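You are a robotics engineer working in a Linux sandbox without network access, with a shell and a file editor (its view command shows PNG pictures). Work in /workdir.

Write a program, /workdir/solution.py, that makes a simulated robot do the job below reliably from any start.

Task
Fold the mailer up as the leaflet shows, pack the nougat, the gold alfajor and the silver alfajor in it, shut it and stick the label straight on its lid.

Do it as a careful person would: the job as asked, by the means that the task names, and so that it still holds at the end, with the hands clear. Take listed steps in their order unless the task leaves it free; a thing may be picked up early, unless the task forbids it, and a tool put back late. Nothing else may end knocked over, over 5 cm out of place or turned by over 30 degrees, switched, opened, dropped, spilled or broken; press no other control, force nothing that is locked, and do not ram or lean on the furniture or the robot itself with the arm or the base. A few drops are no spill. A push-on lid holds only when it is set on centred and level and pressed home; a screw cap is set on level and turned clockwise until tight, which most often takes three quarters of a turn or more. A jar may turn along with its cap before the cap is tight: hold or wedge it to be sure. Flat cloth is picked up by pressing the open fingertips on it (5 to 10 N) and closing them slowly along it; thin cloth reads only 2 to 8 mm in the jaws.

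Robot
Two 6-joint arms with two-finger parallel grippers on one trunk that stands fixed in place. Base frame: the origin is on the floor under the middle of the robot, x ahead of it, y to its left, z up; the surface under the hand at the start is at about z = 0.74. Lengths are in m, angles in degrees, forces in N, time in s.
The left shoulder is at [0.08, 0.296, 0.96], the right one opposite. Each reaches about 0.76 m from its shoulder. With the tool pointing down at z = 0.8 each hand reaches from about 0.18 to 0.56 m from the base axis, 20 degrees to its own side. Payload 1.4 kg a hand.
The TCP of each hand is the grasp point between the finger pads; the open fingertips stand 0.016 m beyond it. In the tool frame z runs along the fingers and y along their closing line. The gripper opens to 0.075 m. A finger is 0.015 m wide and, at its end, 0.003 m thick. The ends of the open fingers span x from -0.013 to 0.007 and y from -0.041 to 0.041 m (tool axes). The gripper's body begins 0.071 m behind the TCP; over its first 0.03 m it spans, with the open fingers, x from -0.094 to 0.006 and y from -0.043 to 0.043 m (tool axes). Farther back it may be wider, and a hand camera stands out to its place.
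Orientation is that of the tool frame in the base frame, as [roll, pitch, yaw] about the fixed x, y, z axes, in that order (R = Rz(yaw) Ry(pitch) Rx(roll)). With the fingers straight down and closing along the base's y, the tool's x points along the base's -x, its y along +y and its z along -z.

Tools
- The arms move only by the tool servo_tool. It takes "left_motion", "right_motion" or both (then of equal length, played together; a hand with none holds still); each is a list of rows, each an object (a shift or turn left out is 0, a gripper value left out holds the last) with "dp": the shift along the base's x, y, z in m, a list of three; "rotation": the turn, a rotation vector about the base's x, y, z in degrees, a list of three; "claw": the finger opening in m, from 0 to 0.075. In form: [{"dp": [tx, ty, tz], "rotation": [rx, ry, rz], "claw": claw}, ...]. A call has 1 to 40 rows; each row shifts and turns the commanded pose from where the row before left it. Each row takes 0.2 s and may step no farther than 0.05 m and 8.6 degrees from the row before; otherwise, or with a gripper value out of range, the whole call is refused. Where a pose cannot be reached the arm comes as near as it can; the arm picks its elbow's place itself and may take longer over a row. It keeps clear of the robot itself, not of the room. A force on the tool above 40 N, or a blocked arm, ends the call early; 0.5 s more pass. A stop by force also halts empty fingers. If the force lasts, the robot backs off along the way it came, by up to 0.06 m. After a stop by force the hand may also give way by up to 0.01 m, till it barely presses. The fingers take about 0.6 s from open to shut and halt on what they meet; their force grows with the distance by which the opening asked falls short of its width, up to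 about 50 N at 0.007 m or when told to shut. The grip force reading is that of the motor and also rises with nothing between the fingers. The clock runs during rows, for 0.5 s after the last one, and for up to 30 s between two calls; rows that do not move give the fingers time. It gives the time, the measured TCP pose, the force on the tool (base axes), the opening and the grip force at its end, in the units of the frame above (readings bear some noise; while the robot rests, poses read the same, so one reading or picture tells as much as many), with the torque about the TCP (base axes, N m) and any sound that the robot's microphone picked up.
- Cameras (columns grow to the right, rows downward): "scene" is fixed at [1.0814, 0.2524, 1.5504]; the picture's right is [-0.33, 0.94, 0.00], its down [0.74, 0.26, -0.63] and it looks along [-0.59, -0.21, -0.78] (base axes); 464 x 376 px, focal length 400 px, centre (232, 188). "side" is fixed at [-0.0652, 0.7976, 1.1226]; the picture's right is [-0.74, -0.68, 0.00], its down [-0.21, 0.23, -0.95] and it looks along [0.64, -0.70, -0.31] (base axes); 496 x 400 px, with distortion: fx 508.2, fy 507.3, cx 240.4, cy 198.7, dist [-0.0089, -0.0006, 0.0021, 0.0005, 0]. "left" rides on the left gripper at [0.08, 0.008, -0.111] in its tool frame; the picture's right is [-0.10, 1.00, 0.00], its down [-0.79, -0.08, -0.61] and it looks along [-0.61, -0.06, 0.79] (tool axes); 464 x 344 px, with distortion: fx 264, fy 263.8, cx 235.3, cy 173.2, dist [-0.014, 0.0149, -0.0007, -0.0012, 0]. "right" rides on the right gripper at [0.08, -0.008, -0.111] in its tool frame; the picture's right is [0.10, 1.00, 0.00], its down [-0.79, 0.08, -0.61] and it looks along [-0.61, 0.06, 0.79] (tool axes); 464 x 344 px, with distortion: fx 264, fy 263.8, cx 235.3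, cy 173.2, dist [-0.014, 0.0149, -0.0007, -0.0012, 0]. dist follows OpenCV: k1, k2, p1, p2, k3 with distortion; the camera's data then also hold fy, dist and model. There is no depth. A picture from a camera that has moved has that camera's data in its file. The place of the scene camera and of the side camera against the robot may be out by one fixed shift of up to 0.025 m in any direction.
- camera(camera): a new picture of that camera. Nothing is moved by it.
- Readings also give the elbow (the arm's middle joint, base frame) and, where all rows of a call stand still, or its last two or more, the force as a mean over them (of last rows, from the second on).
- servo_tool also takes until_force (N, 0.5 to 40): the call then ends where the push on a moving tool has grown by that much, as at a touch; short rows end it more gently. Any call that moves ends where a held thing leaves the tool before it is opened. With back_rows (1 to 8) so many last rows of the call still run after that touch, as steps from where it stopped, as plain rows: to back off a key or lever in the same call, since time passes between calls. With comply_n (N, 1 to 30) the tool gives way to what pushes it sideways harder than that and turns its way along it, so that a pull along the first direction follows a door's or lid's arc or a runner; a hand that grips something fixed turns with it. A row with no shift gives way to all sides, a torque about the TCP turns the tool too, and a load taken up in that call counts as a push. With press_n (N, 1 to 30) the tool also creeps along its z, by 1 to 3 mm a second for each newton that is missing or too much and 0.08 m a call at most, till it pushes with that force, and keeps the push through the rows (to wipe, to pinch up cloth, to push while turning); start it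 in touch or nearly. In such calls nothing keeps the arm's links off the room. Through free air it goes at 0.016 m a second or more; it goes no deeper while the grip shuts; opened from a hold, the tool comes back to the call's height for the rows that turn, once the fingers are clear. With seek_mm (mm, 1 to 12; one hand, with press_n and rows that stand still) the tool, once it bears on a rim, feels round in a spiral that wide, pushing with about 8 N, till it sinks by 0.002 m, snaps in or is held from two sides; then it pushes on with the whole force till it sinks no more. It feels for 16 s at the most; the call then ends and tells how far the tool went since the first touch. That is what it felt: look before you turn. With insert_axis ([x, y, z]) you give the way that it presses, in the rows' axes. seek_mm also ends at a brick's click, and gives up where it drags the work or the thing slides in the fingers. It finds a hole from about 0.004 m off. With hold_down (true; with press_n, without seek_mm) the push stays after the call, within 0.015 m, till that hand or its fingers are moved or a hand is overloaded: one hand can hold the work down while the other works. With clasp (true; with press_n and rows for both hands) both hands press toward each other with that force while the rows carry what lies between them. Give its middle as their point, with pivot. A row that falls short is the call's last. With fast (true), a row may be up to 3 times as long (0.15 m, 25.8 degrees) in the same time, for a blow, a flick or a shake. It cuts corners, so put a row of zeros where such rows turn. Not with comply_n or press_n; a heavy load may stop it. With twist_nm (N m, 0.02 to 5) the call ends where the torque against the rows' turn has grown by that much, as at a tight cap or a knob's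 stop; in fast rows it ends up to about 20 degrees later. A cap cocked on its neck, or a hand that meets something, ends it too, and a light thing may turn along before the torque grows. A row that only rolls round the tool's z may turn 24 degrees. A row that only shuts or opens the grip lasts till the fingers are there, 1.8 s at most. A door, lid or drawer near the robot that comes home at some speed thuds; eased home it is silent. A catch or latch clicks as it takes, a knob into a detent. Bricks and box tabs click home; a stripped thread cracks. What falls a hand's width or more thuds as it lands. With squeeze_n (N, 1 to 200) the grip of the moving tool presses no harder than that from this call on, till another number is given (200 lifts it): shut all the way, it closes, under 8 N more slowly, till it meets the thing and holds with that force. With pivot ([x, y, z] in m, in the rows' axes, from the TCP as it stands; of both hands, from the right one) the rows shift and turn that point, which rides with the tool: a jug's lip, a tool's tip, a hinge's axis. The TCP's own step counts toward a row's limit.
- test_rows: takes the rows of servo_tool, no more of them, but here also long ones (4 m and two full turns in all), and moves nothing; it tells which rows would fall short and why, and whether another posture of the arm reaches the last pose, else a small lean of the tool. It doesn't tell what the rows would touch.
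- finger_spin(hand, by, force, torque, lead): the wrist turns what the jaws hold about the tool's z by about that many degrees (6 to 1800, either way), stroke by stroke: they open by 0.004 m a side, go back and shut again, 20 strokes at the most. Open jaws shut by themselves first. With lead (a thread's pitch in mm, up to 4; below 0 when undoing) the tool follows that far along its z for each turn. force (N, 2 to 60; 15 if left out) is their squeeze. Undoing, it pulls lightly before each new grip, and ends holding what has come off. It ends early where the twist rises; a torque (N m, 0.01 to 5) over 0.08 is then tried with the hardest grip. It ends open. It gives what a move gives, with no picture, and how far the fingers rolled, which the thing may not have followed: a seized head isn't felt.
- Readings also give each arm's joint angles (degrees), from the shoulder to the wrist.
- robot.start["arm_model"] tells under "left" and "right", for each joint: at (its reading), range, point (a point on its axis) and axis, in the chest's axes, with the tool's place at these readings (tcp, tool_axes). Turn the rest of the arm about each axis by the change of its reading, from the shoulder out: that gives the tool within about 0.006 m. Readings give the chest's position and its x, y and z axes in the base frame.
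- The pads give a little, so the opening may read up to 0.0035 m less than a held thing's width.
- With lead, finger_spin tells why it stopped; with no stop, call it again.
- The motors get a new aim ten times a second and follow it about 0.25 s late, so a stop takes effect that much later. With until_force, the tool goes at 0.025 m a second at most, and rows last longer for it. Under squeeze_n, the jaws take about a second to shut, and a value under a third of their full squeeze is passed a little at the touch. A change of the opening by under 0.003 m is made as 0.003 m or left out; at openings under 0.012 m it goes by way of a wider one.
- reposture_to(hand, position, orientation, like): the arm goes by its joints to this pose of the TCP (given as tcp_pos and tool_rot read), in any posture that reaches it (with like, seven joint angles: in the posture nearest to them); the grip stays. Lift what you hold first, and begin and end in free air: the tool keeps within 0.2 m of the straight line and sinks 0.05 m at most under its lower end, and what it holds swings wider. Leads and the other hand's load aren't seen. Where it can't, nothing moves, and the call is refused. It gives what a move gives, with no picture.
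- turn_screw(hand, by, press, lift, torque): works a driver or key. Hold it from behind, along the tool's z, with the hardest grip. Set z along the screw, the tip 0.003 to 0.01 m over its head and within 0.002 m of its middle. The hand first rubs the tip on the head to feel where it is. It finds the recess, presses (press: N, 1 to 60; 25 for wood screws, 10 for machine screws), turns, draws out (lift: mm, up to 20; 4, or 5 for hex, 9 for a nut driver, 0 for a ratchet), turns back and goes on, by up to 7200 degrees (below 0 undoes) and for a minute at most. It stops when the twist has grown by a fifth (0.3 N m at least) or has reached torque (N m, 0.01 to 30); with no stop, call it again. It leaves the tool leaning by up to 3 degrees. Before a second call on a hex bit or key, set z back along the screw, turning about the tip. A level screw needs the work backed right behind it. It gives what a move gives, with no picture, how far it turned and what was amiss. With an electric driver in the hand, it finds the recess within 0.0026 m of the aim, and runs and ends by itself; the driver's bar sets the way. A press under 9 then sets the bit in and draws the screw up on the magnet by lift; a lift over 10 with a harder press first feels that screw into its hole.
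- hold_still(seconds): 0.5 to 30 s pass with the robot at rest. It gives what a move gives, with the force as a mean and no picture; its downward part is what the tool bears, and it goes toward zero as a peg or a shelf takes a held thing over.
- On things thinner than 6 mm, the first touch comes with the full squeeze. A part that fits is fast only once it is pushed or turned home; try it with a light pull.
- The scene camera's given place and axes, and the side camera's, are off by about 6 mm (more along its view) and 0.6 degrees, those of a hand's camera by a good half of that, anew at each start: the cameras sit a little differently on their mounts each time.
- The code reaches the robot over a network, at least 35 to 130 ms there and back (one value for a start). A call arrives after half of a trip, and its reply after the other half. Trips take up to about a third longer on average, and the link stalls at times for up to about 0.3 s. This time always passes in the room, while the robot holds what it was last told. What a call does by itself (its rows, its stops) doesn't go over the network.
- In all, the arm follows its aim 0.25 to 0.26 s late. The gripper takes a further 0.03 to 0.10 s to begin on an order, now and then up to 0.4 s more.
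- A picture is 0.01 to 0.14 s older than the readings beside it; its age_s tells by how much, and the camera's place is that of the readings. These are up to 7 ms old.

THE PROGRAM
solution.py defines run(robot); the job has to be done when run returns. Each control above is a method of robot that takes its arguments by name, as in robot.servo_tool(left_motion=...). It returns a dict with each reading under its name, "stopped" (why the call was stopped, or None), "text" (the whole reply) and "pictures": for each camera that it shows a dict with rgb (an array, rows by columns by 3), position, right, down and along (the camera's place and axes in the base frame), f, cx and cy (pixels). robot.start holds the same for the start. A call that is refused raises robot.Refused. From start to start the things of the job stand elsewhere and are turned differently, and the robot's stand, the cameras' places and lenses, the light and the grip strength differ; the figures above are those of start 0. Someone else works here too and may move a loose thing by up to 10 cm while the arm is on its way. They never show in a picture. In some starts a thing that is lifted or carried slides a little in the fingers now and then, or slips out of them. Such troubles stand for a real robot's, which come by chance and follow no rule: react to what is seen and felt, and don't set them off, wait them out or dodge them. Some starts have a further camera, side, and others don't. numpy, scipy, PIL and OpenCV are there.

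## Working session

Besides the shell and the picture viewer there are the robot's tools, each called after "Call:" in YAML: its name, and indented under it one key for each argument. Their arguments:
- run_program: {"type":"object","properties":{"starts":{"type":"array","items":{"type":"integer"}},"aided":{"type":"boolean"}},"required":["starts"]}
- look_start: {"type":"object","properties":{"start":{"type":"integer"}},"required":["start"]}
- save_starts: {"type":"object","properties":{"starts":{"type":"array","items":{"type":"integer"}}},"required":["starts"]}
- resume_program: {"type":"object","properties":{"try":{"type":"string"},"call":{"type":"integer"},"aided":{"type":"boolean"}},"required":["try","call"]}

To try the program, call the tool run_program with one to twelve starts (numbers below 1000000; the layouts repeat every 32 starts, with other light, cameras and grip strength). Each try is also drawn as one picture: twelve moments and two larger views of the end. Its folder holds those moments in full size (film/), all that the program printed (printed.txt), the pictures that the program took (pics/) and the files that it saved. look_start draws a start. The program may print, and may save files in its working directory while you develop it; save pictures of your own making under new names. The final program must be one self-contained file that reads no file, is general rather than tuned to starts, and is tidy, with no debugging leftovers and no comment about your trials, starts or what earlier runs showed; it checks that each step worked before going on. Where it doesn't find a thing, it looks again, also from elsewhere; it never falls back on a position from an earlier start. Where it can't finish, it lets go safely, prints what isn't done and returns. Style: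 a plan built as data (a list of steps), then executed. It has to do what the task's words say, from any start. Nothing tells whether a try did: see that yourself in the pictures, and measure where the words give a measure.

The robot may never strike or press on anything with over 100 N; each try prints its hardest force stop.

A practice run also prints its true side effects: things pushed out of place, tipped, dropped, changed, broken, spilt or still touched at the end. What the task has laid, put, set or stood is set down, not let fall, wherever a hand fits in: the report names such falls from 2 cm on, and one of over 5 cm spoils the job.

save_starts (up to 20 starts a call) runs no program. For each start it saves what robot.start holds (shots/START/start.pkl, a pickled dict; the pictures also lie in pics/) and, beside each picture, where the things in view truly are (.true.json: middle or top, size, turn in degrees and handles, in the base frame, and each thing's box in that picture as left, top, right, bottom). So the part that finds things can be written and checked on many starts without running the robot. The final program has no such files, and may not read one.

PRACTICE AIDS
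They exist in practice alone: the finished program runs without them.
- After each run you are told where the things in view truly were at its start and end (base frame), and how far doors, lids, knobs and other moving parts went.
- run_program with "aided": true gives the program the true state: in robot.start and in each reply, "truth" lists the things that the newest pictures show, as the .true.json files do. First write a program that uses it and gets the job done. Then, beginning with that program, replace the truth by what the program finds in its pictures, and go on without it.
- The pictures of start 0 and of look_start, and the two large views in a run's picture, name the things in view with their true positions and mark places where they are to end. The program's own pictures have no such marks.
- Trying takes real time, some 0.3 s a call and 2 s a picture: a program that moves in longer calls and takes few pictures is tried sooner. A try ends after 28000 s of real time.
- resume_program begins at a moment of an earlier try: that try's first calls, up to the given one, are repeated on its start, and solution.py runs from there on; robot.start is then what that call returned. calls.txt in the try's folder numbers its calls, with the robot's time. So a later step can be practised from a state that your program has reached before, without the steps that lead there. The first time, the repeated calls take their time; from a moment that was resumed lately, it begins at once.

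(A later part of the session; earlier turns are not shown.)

View /tmp/m.png

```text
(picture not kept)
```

```bash
cd /workdir; cat src/a_geom.py src/b_model.py src/d_robot.py
```

```text
import copy
import math

import cv2
import numpy as np
from scipy.optimize import least_squares
from scipy.spatial.transform import Rotation

# ---------------------------------------------------------------- geometry

EX, EY, EZ = np.eye(3)


def vec(*a):
    return np.array(a, float)


def unit(v):
    v = np.asarray(v, float)
    return v / max(np.linalg.norm(v), 1e-12)


def skew(v):
    return np.array([[0, -v[2], v[1]], [v[2], 0, -v[0]], [-v[1], v[0], 0]])


def rot_exp(v):
    """Rotation matrix of a rotation vector in radians."""
    angle = math.sqrt(v[0] * v[0] + v[1] * v[1] + v[2] * v[2])
    if angle < 1e-12:
        return np.eye(3)
    k = skew(v) / angle
    return np.eye(3) + math.sin(angle) * k + (1 - math.cos(angle)) * (k @ k)


def rot_log(r):
    return cv2.Rodrigues(np.ascontiguousarray(r))[0].ravel() if np.trace(r) < 2.99 else \
        0.5 * vec(r[2, 1] - r[1, 2], r[0, 2] - r[2, 0], r[1, 0] - r[0, 1])


def rot(axis, degrees):
    """Rotation about an axis, or an array of them for an array of angles."""
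    k, angle = skew(unit(axis)), np.radians(degrees)[..., None, None]
    return np.eye(3) + np.sin(angle) * k + (1 - np.cos(angle)) * (k @ k)


def turned(r, v):
    return (r @ np.asarray(v, float)[..., None])[..., 0]


def pose(p=(0, 0, 0), r=np.eye(3)):
    """A pose from a place and axes, or an array of poses from arrays of them."""
    p = np.asarray(p, float)
    t = np.zeros(np.broadcast_shapes(p.shape[:-1], r.shape[:-2]) + (4, 4))
    t[..., :3, :3], t[..., :3, 3], t[..., 3, 3] = r, p, 1
    return t


def inv(t):
    return pose(-t[:3, :3].T @ t[:3, 3], t[:3, :3].T)


def apply(t, points):
    return np.asarray(points, float) @ t[:3, :3].T + t[:3, 3]


def turn_about(point, axis, degrees):
    r = rot(axis, degrees)
    return pose(point - turned(r, point), r)


def gap(a, b):
    """Shift and rotation vector that lead from pose a to pose b."""
    return np.r_[b[:3, 3] - a[:3, 3], rot_log(b[:3, :3] @ a[:3, :3].T)]


def nudge(t, d):
    return pose(t[:3, 3] + d[:3], rot_exp(d[3:]) @ t[:3, :3])


def yaw_of(t):
    return math.degrees(math.atan2(t[1, 0], t[0, 0]))


def wrap(degrees, period=360.0):
    return (degrees + period / 2) % period - period / 2


DOWN = np.diag([-1.0, 1.0, -1.0])


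class Chain:
    """Kinematics of one arm, from the model that the robot gives; angles in radians."""

    JOINTS = [0, 1, 3, 4, 5, 6]

    def __init__(self, model, chest):
        self.at = np.radians(model["at"])[self.JOINTS]
        self.low, self.high = np.radians(model["range"])[self.JOINTS].T
        self.points = np.array(model["point"])[self.JOINTS] + chest
        self.axes = np.array([unit(a) for a in np.array(model["axis"])[self.JOINTS]])
        u, _, vt = np.linalg.svd(np.array(model["tool_axes"]).T)
        self.tool = pose(np.array(model["tcp"]) + chest, u @ vt)
        wrist = self.points[5] + self.axes[5] * ((self.points[4] - self.points[5]) @ self.axes[5])
        self.wrist = apply(inv(self.tool), wrist)
        self.bones = np.linalg.norm(np.diff([*self.points[1:4], wrist], axis=0), axis=1)
        self.sense = np.where([1, 0, 0, 0, 1, 1], -self.axes[0, 2], 1)
        self.zero = np.zeros(6)
        self.zero = self.at - self.postures(self.tool)[0]

    def postures(self, tools):
        """Joint angles for an array of poses, with the places of shoulder, elbow and both wrist motors.
        Beyond the arm's reach the elbow's angle goes on falling."""
        x, y, z = np.moveaxis(tools[..., :3, :3], -1, 0)
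        wrist = tools[..., :3, 3] + turned(tools[..., :3, :3], self.wrist)
        azimuth = np.arctan2(wrist[..., 1] - self.points[0, 1], wrist[..., 0] - self.points[0, 0])
        ahead = np.stack([np.cos(azimuth), np.sin(azimuth), 0 * azimuth], -1)
        aside = np.cross(EZ, ahead)
        pitch = np.arctan2((z * ahead).sum(-1), -z[..., 2])
        along = ahead * np.sin(pitch)[..., None] - EZ * np.cos(pitch)[..., None]
        shoulder = self.points[0] * (1, 1, 0) + EZ * self.points[1, 2] + ahead * np.linalg.norm((self.points[1] - self.points[0])[:2])
        upper, fore, short = self.bones
        span = wrist - short * along - shoulder
        cosine = ((span ** 2).sum(-1) - upper ** 2 - fore ** 2) / (2 * upper * fore)
        bend = np.arccos(np.clip(cosine, -1, 1))
        rise = np.arctan2((span * ahead).sum(-1), span[..., 2]) - np.arctan2(fore * np.sin(bend), upper + fore * np.cos(bend))
        elbow = shoulder + upper * (ahead * np.sin(rise)[..., None] + EZ * np.cos(rise)[..., None])
        fifth = np.cross(along, aside)
        q = np.stack([-azimuth, rise, bend - 6 * np.maximum(cosine - 1, 0), np.pi - pitch - rise - bend,
                      np.arcsin(np.clip((z * aside).sum(-1), -1, 1)), np.arctan2(-(fifth * y).sum(-1), -(fifth * x).sum(-1))], -1)
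        return q * self.sense + self.zero, np.stack([shoulder, elbow, shoulder + span, wrist + 0.075 * fifth], -2)

    def tools(self, q):
        """The tool's poses for an array of joint angles."""
        out = self.tool
        for i in reversed(range(6)):
            out = turn_about(self.points[i], self.axes[i], np.degrees(q[..., i] - self.at[i])) @ out
        return out

    def frames(self, q):
        """Point and axis of each joint, and the tool's pose."""
        r, t = np.eye(3), np.zeros(3)
        points, axes = np.empty((6, 3)), np.empty((6, 3))
        for i in range(6):
            points[i], axes[i] = r @ self.points[i] + t, r @ self.axes[i]
            step = rot_exp(self.axes[i] * (q[i] - self.at[i]))
            t = t + r @ (self.points[i] - step @ self.points[i])
            r = r @ step
        return points, axes, pose(t, r) @ self.tool

    def forward(self, q):
        return self.frames(q)[2]

    def jacobian(self, q):
        points, axes, tool = self.frames(q)
        return np.vstack([np.cross(axes, tool[:3, 3] - points).T, axes.T]), tool

    def load(self, q):
        """The torque of the arm's own weight about each joint, in N m."""
        points, axes, tool = self.frames(q)
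        centres = [(points[1] + points[2]) / 2, (points[2] + points[3]) / 2, points[4], points[5], apply(tool, (-0.04, 0, -0.1))]
        weights = 9.81 * vec(1.47, 0.98, 0.47, 0.4, 0.7)
        torque = np.zeros(6)
        for j in range(1, 6):
            arm = weights[j - 1:] @ (centres[j - 1:] - points[j])
            torque[j] = arm[0] * axes[j, 1] - arm[1] * axes[j, 0]
        return torque

    def inverse(self, target, q, limits=(-np.inf, np.inf), rounds=40):
        """Joint angles nearest to the target pose, and what is left of the way in m."""
        weight = vec(1, 1, 1, 0.2, 0.2, 0.2)
        q = np.array(q, float)
        for _ in range(rounds):
            jac, tool = self.jacobian(q)
            error = gap(tool, target) * weight
            if np.linalg.norm(error) < 2e-5:
                break
            jac = jac * weight[:, None]
            step = np.linalg.solve(jac.T @ jac + 1e-4 * np.eye(6), jac.T @ error)
            pinned = (q + step < limits[0]) & (q <= limits[0]) | (q + step > limits[1]) & (q >= limits[1])
            if pinned.any():
                jac = jac * ~pinned
                step = np.linalg.solve(jac.T @ jac + 1e-4 * np.eye(6), jac.T @ error)
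            q = np.clip(q + step / max(1.0, np.abs(step).max() / 0.4), *limits)
            if np.abs(step).max() < 1e-5:
                break
        return q, float(np.linalg.norm(error))


# ---------------------------------------------------------------- the mailer's shape
# Its frame: origin in the middle of the base, x toward the lid, y to the left, z up.

CARD = 0.003
HALF_DEPTH, HALF_WIDTH, HEIGHT = 0.054, 0.0833, 0.0727
LID_HINGE, FLAP_HINGE = HALF_DEPTH + HEIGHT, 0.2311
SIDES = {"left": 1, "right": -1}


def blank_panels():
    """Each panel of the flat blank: parent, a point of its crease, the way it extends, outline."""

    def mirrored(half):
        return half + [(u, -v) for u, v in reversed(half) if v]

    slot = [(0.0175, 0.074), (0.0395, 0.074), (0.0395, 0.0785), (0.0175, 0.0785)]
    ear = [(0.0565, 0.080), (0.1245, 0.080), (0.1228, 0.105), (0.110, 0.1288), (0.061, 0.1288), (0.0572, 0.125)]
    inner = [(0.052, 0.1631), (0.0505, 0.2335), (0.038, 0.2335), (0.037, 0.2375), (0.020, 0.2375), (0.019, 0.2335)]
    wing = [(0.128, 0.0723), (0.226, 0.0723), (0.203, 0.135), (0.173, 0.135), (0.160, 0.126), (0.148, 0.114),
            (0.139, 0.102), (0.133, 0.090)]
    panels = {
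        "base": (None, (0, 0), (1, 0), mirrored([(-HALF_DEPTH, HALF_WIDTH), (HALF_DEPTH, HALF_WIDTH)])),
        "front": ("base", (-HALF_DEPTH, 0), (-1, 0), mirrored(
            [(-0.1155, 0), (-0.1185, 0.0078), (-0.1264, 0.011), (-0.1264, 0.080), (-HALF_DEPTH, 0.080)])),
        "back": ("base", (HALF_DEPTH, 0), (1, 0), mirrored([(HALF_DEPTH, 0.080), (LID_HINGE, 0.080)])),
        "lid": ("back", (LID_HINGE, 0), (1, 0), mirrored([(LID_HINGE, 0.0723), (FLAP_HINGE, 0.0723)])),
        "flap": ("lid", (FLAP_HINGE, 0), (1, 0), mirrored(
            [(FLAP_HINGE, 0.0665), (0.278, 0.0665), (0.288, 0.0638), (0.295, 0.0565), (0.2977, 0.0465)])),
    }
    holes = []
    for side, s in SIDES.items():
        parts = {
            "front ear": ("front", 0.080, [(-u, v) for u, v in ear]),
            "back ear": ("back", 0.080, ear),
            "outer": ("base", HALF_WIDTH, [(-0.0555, HALF_WIDTH), (0.0555, HALF_WIDTH), (0.0555, 0.1563), (-0.0555, 0.1563)]),
            "top": (side + " outer", 0.1563, [(-0.052, 0.1563), (0.052, 0.1563), (0.052, 0.1631), (-0.052, 0.1631)]),
            "inner": (side + " top", 0.1631, inner + [(-u, v) for u, v in reversed(inner)]),
            "wing": ("lid", 0.0723, wing),
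        }
        for part, (parent, crease, outline) in parts.items():
            panels[side + " " + part] = (parent, (0, s * crease), (0, s), [(u, s * v) for u, v in outline])
        holes += [[(k * u, s * v) for u, v in slot] for k in (1, -1)]
    return panels, holes


PANELS, SLOTS = blank_panels()
NAMES = list(PANELS)
INDEX = {name: i for i, name in enumerate(NAMES)}
PARENT = [INDEX.get(PANELS[n][0], -1) for n in NAMES]
OUTLINES = [np.array([corner + (0,) for corner in PANELS[n][3]], float) for n in NAMES]
CREASE_POINT = np.array([PANELS[n][1] + (0,) for n in NAMES], float)
CREASE_AXIS = np.array([np.cross(PANELS[n][2] + (0,), EZ) for n in NAMES])


def carried_by():
    """[i, j] tells whether folding crease j moves panel i."""
    table = np.zeros((len(NAMES), len(NAMES)), bool)
    for i in range(len(NAMES)):
        j = i
        while j > 0:
            table[i, j] = True
            j = PARENT[j]
    return table


CARRIED = carried_by()
MAP_ORIGIN, MAP_STEP = vec(-0.135, -0.245), 0.0005


def panel_map():
    """The flat blank as a raster of panel numbers, -1 beside it."""
    image = np.full((981, 881), 255, np.uint8)
    for value, outline in [(i, PANELS[n][3]) for i, n in enumerate(NAMES)] + [(255, s) for s in SLOTS]:
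        cv2.fillPoly(image, [np.round((np.array(outline) - MAP_ORIGIN) / MAP_STEP * 8).astype(np.int32)], value, shift=3)
    return image.astype(np.int8)


PANEL_MAP = panel_map()


def outline_samples(step=0.004):
    """Points along every panel's outline: panel number, point and outward normal in the flat blank."""
    owner, points, normals = [], [], []
    for i, outline, inward in [(i, PANELS[n][3], 1) for i, n in enumerate(NAMES)] + [(0, s, -1) for s in SLOTS]:
        corners = np.array(outline)
        following = np.roll(corners, -1, 0)
        sense = inward * np.sign(np.sum(corners[:, 0] * following[:, 1] - corners[:, 1] * following[:, 0]))
        for a, b in zip(corners, following):
            count = int(np.linalg.norm(b - a) / step)
            along = unit(b - a)
            for k in range(count):
                owner.append(i)
                points.append([*(a + (b - a) * (k + 0.5) / count), 0])
                normals.append([sense * along[1], -sense * along[0], 0])
    return np.array(owner), np.array(points), np.array(normals)


EDGE_OWNER, EDGE_POINT, EDGE_NORMAL = outline_samples()


class Mailer:
    """Where the mailer is and how far each crease is folded, in degrees."""

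    def __init__(self, frame, angles=None):
        self.frame = frame
        self.angles = np.zeros(len(NAMES)) if angles is None else np.array(angles, float)

    def __getitem__(self, name):
        return self.angles[INDEX[name]]

    def folded(self, changes):
        other = Mailer(self.frame.copy(), self.angles)
        for name, angle in changes.items():
            other.angles[INDEX[name]] = angle
        return other

    def moved(self, motion):
        return Mailer(motion @ self.frame, self.angles)

    def poses(self):
        """For each panel, the transform from the flat blank into the base frame."""
        out = [self.frame]
        for i in range(1, len(NAMES)):
            out.append(out[PARENT[i]] @ turn_about(CREASE_POINT[i], CREASE_AXIS[i], self.angles[i]))
        return np.array(out)

    def point(self, panel, u, v, w=0.0):
        return apply(self.poses()[INDEX[panel]], (u, v, w))


def cast(poses, eye, targets):
    """For rays from the eye through the targets: the first panel met (-1 for none) and how far along."""
    first, reach = np.full(len(targets), -1), np.full(len(targets), np.inf)
    for i, panel in enumerate(poses):
        origin = (eye - panel[:3, 3]) @ panel[:3, :3]
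        rays = (targets - eye) @ panel[:3, :3]
        t = -origin[2] / np.where(np.abs(rays[:, 2]) < 1e-9, 1e-9, rays[:, 2])
        cell = np.clip(np.round((origin[:2] + t[:, None] * rays[:, :2] - MAP_ORIGIN) / MAP_STEP), 0, (880, 980)).astype(int)
        hit = (PANEL_MAP[cell[:, 1], cell[:, 0]] == i) & (t > 0) & (t < reach)
        first[hit], reach[hit] = i, t[hit]
    return first, reach


# ---------------------------------------------------------------- the robot

TABLE = 0.74
TIP = 0.016
FRICTION = np.radians([0.41, 0.32, 0.48, 1.0, 0.92, 0.93])
FRICTION_PER_LOAD = np.radians([0, 0.14, 0.13, 0.14, 0, 0])
SCATTER = np.radians([0.12, 0.2, 0.3, 0.3, 0.15, 0.15])
BACKLASH = np.radians([0.13, 0.10, 0.06, 0.17, 0.12, 0.14])
STIFFNESS = vec(80, 80, 80, 10, 10, 10)
ROW_TIME = 0.2


class Unfinished(Exception):
    """A step could not be done."""


class Stop:
    """A point of a hand's path: its pose, its jaw opening, the force that it exerts at a spot of the tool,
    and what its fingers may touch. The pose may be an array of candidates."""

    def __init__(self, tool, claw=None, force=(0, 0, 0), touch=(), spot=(0, 0, TIP)):
        self.tool, self.claw, self.force, self.touch, self.spot = tool, claw, np.asarray(force, float), touch, spot

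    def load(self):
        return np.r_[self.force, self.spot]

    def but(self, shift=(0, 0, 0), **changes):
        other = copy.copy(self)
        other.__dict__.update(changes)
        other.tool = pose(other.tool[..., :3, 3] + shift, other.tool[..., :3, :3])
        return other

    def carried(self, motion):
        return self.but(tool=motion @ self.tool)

    def back(self, distance):
        """Drawn back along the fingers, without force."""
        return self.but(self.tool[..., :3, 2] * -np.asarray(distance)[..., None], force=np.zeros(3))


class Hand:
    """One arm: what its motors read, where it was told to be, and where its tool truly is."""

    def __init__(self, name, start):
        self.name, self.side = name, SIDES[name]
        self.chain = Chain(start["arm_model"][name], np.array(start["chest position"]))
        self.offset = np.zeros(6)
        self.lean = np.zeros(6)
        self.habit = np.tile([1.0, 0.0], (6, 1))
        self.habit_doubt = np.tile(np.diag([0.15, math.radians(0.25)]) ** 2, (6, 1, 1))
        self.calibrated, self.carries, self.grip = False, None, None
        self.read(start)
        self.aim = self.reading.copy()
        self.goal = self.tool()
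        self.claw, self.load, self.touch = self.opening, np.zeros(6), ()
        self.mount = self.nominal_mount = inv(self.reading) @ View(start["pictures"][name]).given

    def read(self, reply):
        name = self.name
        turn = Rotation.from_euler("xyz", reply[name + "_tool_rot"], degrees=True).as_matrix()
        self.reading = pose(reply[name + "_tcp_pos"], turn)
        self.motor = self.chain.inverse(self.reading, np.radians(reply[name + "_joint angles"])[Chain.JOINTS], rounds=3)[0]
        self.opening, self.squeeze = float(reply[name + "_grip_width"]), float(reply[name + "_grip_force"])
        self.wrench = np.r_[reply[name + "_contact_force"], reply[name + "_torque"]]

    def joints(self):
        return self.motor + self.offset - BACKLASH * self.lean

    def tool(self):
        return self.chain.forward(self.joints())

    def limits(self, spare=0.0):
        low = self.chain.low + self.offset + 0.035
        low[2] = max(low[2], math.radians(21))
        return low + spare, self.chain.high + self.offset - 0.035 - spare

    def solve(self, target, seed=None, spare=0.0):
        """True joint angles for a pose, and by how much it is missed; spare keeps them off their limits."""
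        limits = self.limits(spare)
        return self.chain.inverse(target, np.clip(self.chain.postures(target)[0], *limits) if seed is None else seed, limits)

    def band(self, q):
        return FRICTION + FRICTION_PER_LOAD * np.abs(self.chain.load(q))

    def lead(self, q, lean):
        """How far a command has to be ahead of the motors to keep them going that way."""
        return self.habit[:, 0] * self.band(q) * lean + self.habit[:, 1]

    def asked(self):
        return self.chain.inverse(self.aim, self.motor)[0]

    def learn(self, moved):
        """Adapts the friction's size and bias to how far the joints trail after a move through free air."""
        miss = self.asked() - self.motor - self.lead(self.motor, self.lean)
        for j, band in enumerate(self.band(self.motor)):
            if moved[j] and abs(miss[j]) < 0.02:
                slope = vec(band * self.lean[j], 1)
                spread = self.habit_doubt[j] @ slope
                gain = spread / (slope @ spread + SCATTER[j] ** 2)
                self.habit[j] += gain * miss[j]
                self.habit_doubt[j] -= 0.9 * np.outer(gain, spread)

    def held(self):
        """The stop at which the hand was last told to stay."""
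        return Stop(self.goal, self.claw, self.load[:3], self.touch, self.load[3:])

    def command(self, q, lean, load):
        """The pose to ask for, so that the joints rest at q when they come from the side of lean and exert the load."""
        jac, tool = self.chain.jacobian(q)
        torques = jac.T @ np.r_[load[:3], np.cross(tool[:3, :3] @ load[3:], load[:3])]
        wanted = q - self.offset + BACKLASH * lean + self.lead(q, lean) + torques / STIFFNESS
        return self.chain.forward(np.clip(wanted, self.chain.low + 0.006, self.chain.high - 0.006))

    def push(self):
        """The force that the tool exerts, as far as the joints' lag shows it while they move."""
        torque = STIFFNESS * (self.asked() - self.motor - self.lead(self.motor, self.lean))
        weight = 1 / (STIFFNESS * SCATTER)
        return np.linalg.lstsq(self.chain.jacobian(self.motor)[0][:3].T * weight[:, None], torque * weight, rcond=None)[0]


def between(a, b, share):
    return nudge(a, gap(a, b) * share)


class Rig:
    """Moves the hands along paths of true tool poses and takes pictures whose poses are corrected."""

    def __init__(self, robot):
        self.robot = robot
        self.hands = {name: Hand(name, robot.start) for name in SIDES}
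        self.left, self.right = self.hands["left"], self.hands["right"]
        self.fixed = [name for name in ("scene", "side") if name in robot.start["pictures"]]
        self.fixed_pose = {}
        self.card_green = {}
        self.reply, self.clicks = robot.start, 0

    def take(self, reply):
        self.reply = reply
        self.clicks += sum(line.count("click") for line in reply["text"].split("\n") if line.startswith("heard"))
        for hand in self.hands.values():
            hand.read(reply)
        return reply

    def play(self, commands, claws=None, **options):
        """Sends commanded poses, one a row, as many for each hand. Tells whether all rows ran."""
        rows = {hand: [] for hand in commands}
        last = {hand: hand.aim for hand in commands}
        for k in range(len(next(iter(commands.values())))):
            steps = {hand: gap(last[hand], poses[k]) for hand, poses in commands.items()}
            parts = int(max(max(np.linalg.norm(d[:3]) / 0.048, np.linalg.norm(d[3:]) / 0.145) for d in steps.values())) + 1
            for hand, d in steps.items():
                for _ in range(parts):
                    row = {"dp": (d[:3] / parts).tolist(), "rotation": np.degrees(d[3:] / parts).tolist()}
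                    if claws and hand in claws:
                        hand.claw = row["claw"] = float(np.clip(claws[hand][k], 0, 0.075))
                    rows[hand].append(row)
                last[hand] = commands[hand][k]
        count = len(next(iter(rows.values())))
        for first in range(0, count, 40):
            motions = {hand.name + "_motion": part[first:first + 40] for hand, part in rows.items()}
            reply = self.take(self.robot.servo_tool(**motions, **options))
            if reply["stopped"] or "out of reach" in reply["text"]:
                trace("cut short", reply["stopped"], [line for line in reply["text"].split("\n") if "reach" in line])  #dev
                self.recover(commands)
                return False
        for hand in commands:
            hand.aim = last[hand]
        return True

    def anchor(self, hand):
        """Commands the pose where the hand is, so that its aim is known again."""
        hand.aim, hand.goal, hand.load = hand.reading.copy(), hand.tool(), np.zeros(6)
        turn = Rotation.from_matrix(hand.aim[:3, :3]).as_euler("xyz", degrees=True)
        try:
            self.take(self.robot.reposture_to(hand=hand.name, position=hand.aim[:3, 3].tolist(), orientation=turn.tolist()))
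        except self.robot.Refused:
            trace("anchor refused")  #dev
            pass

    def recover(self, moved):
        """A call that ends early resets the aims of both hands. A hand that was only bearing down takes up its load again."""
        for hand in self.hands.values():
            held = hand.held()
            self.anchor(hand)
            if hand not in moved and held.force.any():
                self.move({hand: held}, 0.05, jaws=False)

    def follow(self, tracks, rest=1, jaws=True, **options):
        """Runs tracks of rows (true joint angles, opening, load), leading each joint by its friction."""
        commands, claws = {}, {}
        for hand, track in tracks.items():
            track = track + track[-1:] * rest
            lean, before, commands[hand] = hand.lean.copy(), hand.joints(), []
            for q, _, load in track:
                moving = np.abs(q - before) > 0.002
                lean = np.where(moving, np.sign(q - before), lean)
                before = np.where(moving, q, before)
                commands[hand].append(hand.command(q, lean, load))
            claws[hand] = [claw for _, claw, _ in track]
            hand.lean, hand.goal, hand.load = lean, hand.chain.forward(track[-1][0]), track[-1][2]
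        return self.play(commands, claws if jaws else None, **options)

    def move(self, paths, speed=0.12, free=False, **options):
        """Takes each hand through its stops: on straight lines, or by its joints where free."""
        paths = {hand: path if isinstance(path, list) else [path] for hand, path in paths.items()}
        legs = max(len(path) for path in paths.values())
        tracks = {hand: [] for hand in paths}
        at = {}
        for hand in paths:
            begin = hand.held() if hand.load[:3].any() else Stop(hand.tool(), hand.claw)
            at[hand] = (begin, hand.solve(begin.tool, hand.joints())[0])
        for leg in range(legs):
            ends, count = {}, 1
            for hand, path in paths.items():
                (begin, q), end = at[hand], path[min(leg, len(path) - 1)]
                q_end, miss = hand.solve(end.tool, None if free else q)
                if miss > 0.002:  #dev
                    trace("miss", hand.name, round(miss, 4), np.degrees(q_end).round())  #dev
                ends[hand] = (end.but(claw=begin.claw if end.claw is None else end.claw), q_end)
                way = gap(begin.tool, end.tool)
                way = max(np.linalg.norm(way[:3]), 0.2 * np.linalg.norm(way[3:]), 0.2 * np.abs(q_end - q).max())
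                count = max(count, math.ceil(way / (speed * ROW_TIME)), math.ceil(np.linalg.norm(end.force - begin.force) / 4))
            shares = np.arange(1, count + 1) / count
            if leg == legs - 1 and speed > 0.05:
                shares = np.r_[shares[:-1], 1 - 0.45 / count, 1 - 0.12 / count, 1]
            for hand in paths:
                (begin, q), (end, q_end) = at[hand], ends[hand]
                for share in shares:
                    q = at[hand][1] + (q_end - at[hand][1]) * share if free else hand.solve(between(begin.tool, end.tool, share), q)[0]
                    tracks[hand].append((q, begin.claw + (end.claw - begin.claw) * share, begin.load() + (end.load() - begin.load()) * share))
                at[hand] = (end, q)
        for hand, path in paths.items():
            hand.touch = path[-1].touch
        done = self.follow(tracks, **options)
        if done and free:
            for hand, track in tracks.items():
                hand.learn(np.abs(track[-1][0] - track[-6:][0][0]) > 0.03)
        return done

    def insist(self, paths, speed, **options):
        """A move that is taken up again if it was cut short."""
        return self.move(paths, speed, **options) or self.move(paths, speed, **options)

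    def grip(self, hand, opening, **options):
        """Moves the jaws alone."""
        self.play({hand: [hand.aim] * 3}, {hand: [opening] * 3}, **options)

    def wait(self, seconds):
        self.take(self.robot.hold_still(seconds=seconds))

    def settle(self, hands, within=0.001, tries=3):
        """Corrects what friction has left between the hands and their goals."""
        for _ in range(tries):
            off = [h for h in hands if np.linalg.norm(gap(h.tool(), h.goal)[:3]) > within]
            if not off:
                return
            commands = {}
            for hand in off:
                error = hand.solve(hand.goal, hand.joints())[0] - hand.joints()
                wrong = np.abs(error) > 0.0015
                turning = wrong & (error * hand.lean <= 0)
                hand.lean = np.where(turning, np.sign(error), hand.lean)
                lead, needed = hand.asked() - hand.motor, hand.lead(hand.motor, hand.lean)
                lead = np.where(turning, needed + 2 * BACKLASH * hand.lean, np.where(wrong, (lead + needed) / 2, lead))
                wanted = np.clip(hand.motor + lead + error * wrong, hand.chain.low + 0.006, hand.chain.high - 0.006)
                commands[hand] = [hand.chain.forward(wanted)] * 2
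            self.play(commands)

    def view(self, name, picture=None):
        """A picture from a camera, with its best known pose and the robot marked as hiding what it covers."""
        view = View(picture or self.robot.camera(camera=name)["pictures"][name])
        own = self.hands.get(name)
        if own:
            view.motor, view.lean = own.motor.copy(), own.lean.copy()
            points, axes, tool = own.chain.frames(own.joints())
            camera = tool @ own.mount
            jac = np.vstack([np.cross(axes, camera[:3, 3] - points).T, axes.T])
            doubt = np.radians([0.12, 0.12, 0.15, 0.2, 0.2, 0.25] if own.calibrated else [1.5, 1.5, 1.5, 2, 2, 4])
            floor = [0.0005] * 3 + [0.001] * 3 if own.calibrated else [0.004] * 3 + [0.005] * 3
            view.expect(camera, jac @ np.diag(doubt ** 2) @ jac.T + np.diag(floor) ** 2)
        elif name in self.fixed_pose:
            view.expect(*self.fixed_pose[name])
        for hand in self.hands.values():
            points, _, tool = hand.chain.frames(hand.joints())
            exact = hand.calibrated and (own or name in self.fixed_pose)
            margin = 0.003 if exact and hand is own else 0.006 if exact or hand is own else 0.015
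            for piece in gripper_pieces(hand.opening)[:-3 if hand is own else None]:
                view.hide(apply(tool, piece), margin)
            if hand is not own:
                for a, b in ((1, 2), (2, 3), (3, 5), (4, 5)):
                    view.hide(np.array([points[a], points[b], points[b] + 1e-3]), 0.045)
        if name not in self.card_green and card_colour(view) is not None:
            self.card_green[name] = card_colour(view)
        view.card_green = self.card_green.get(name, view.card_green)
        view.name = name
        return view
```

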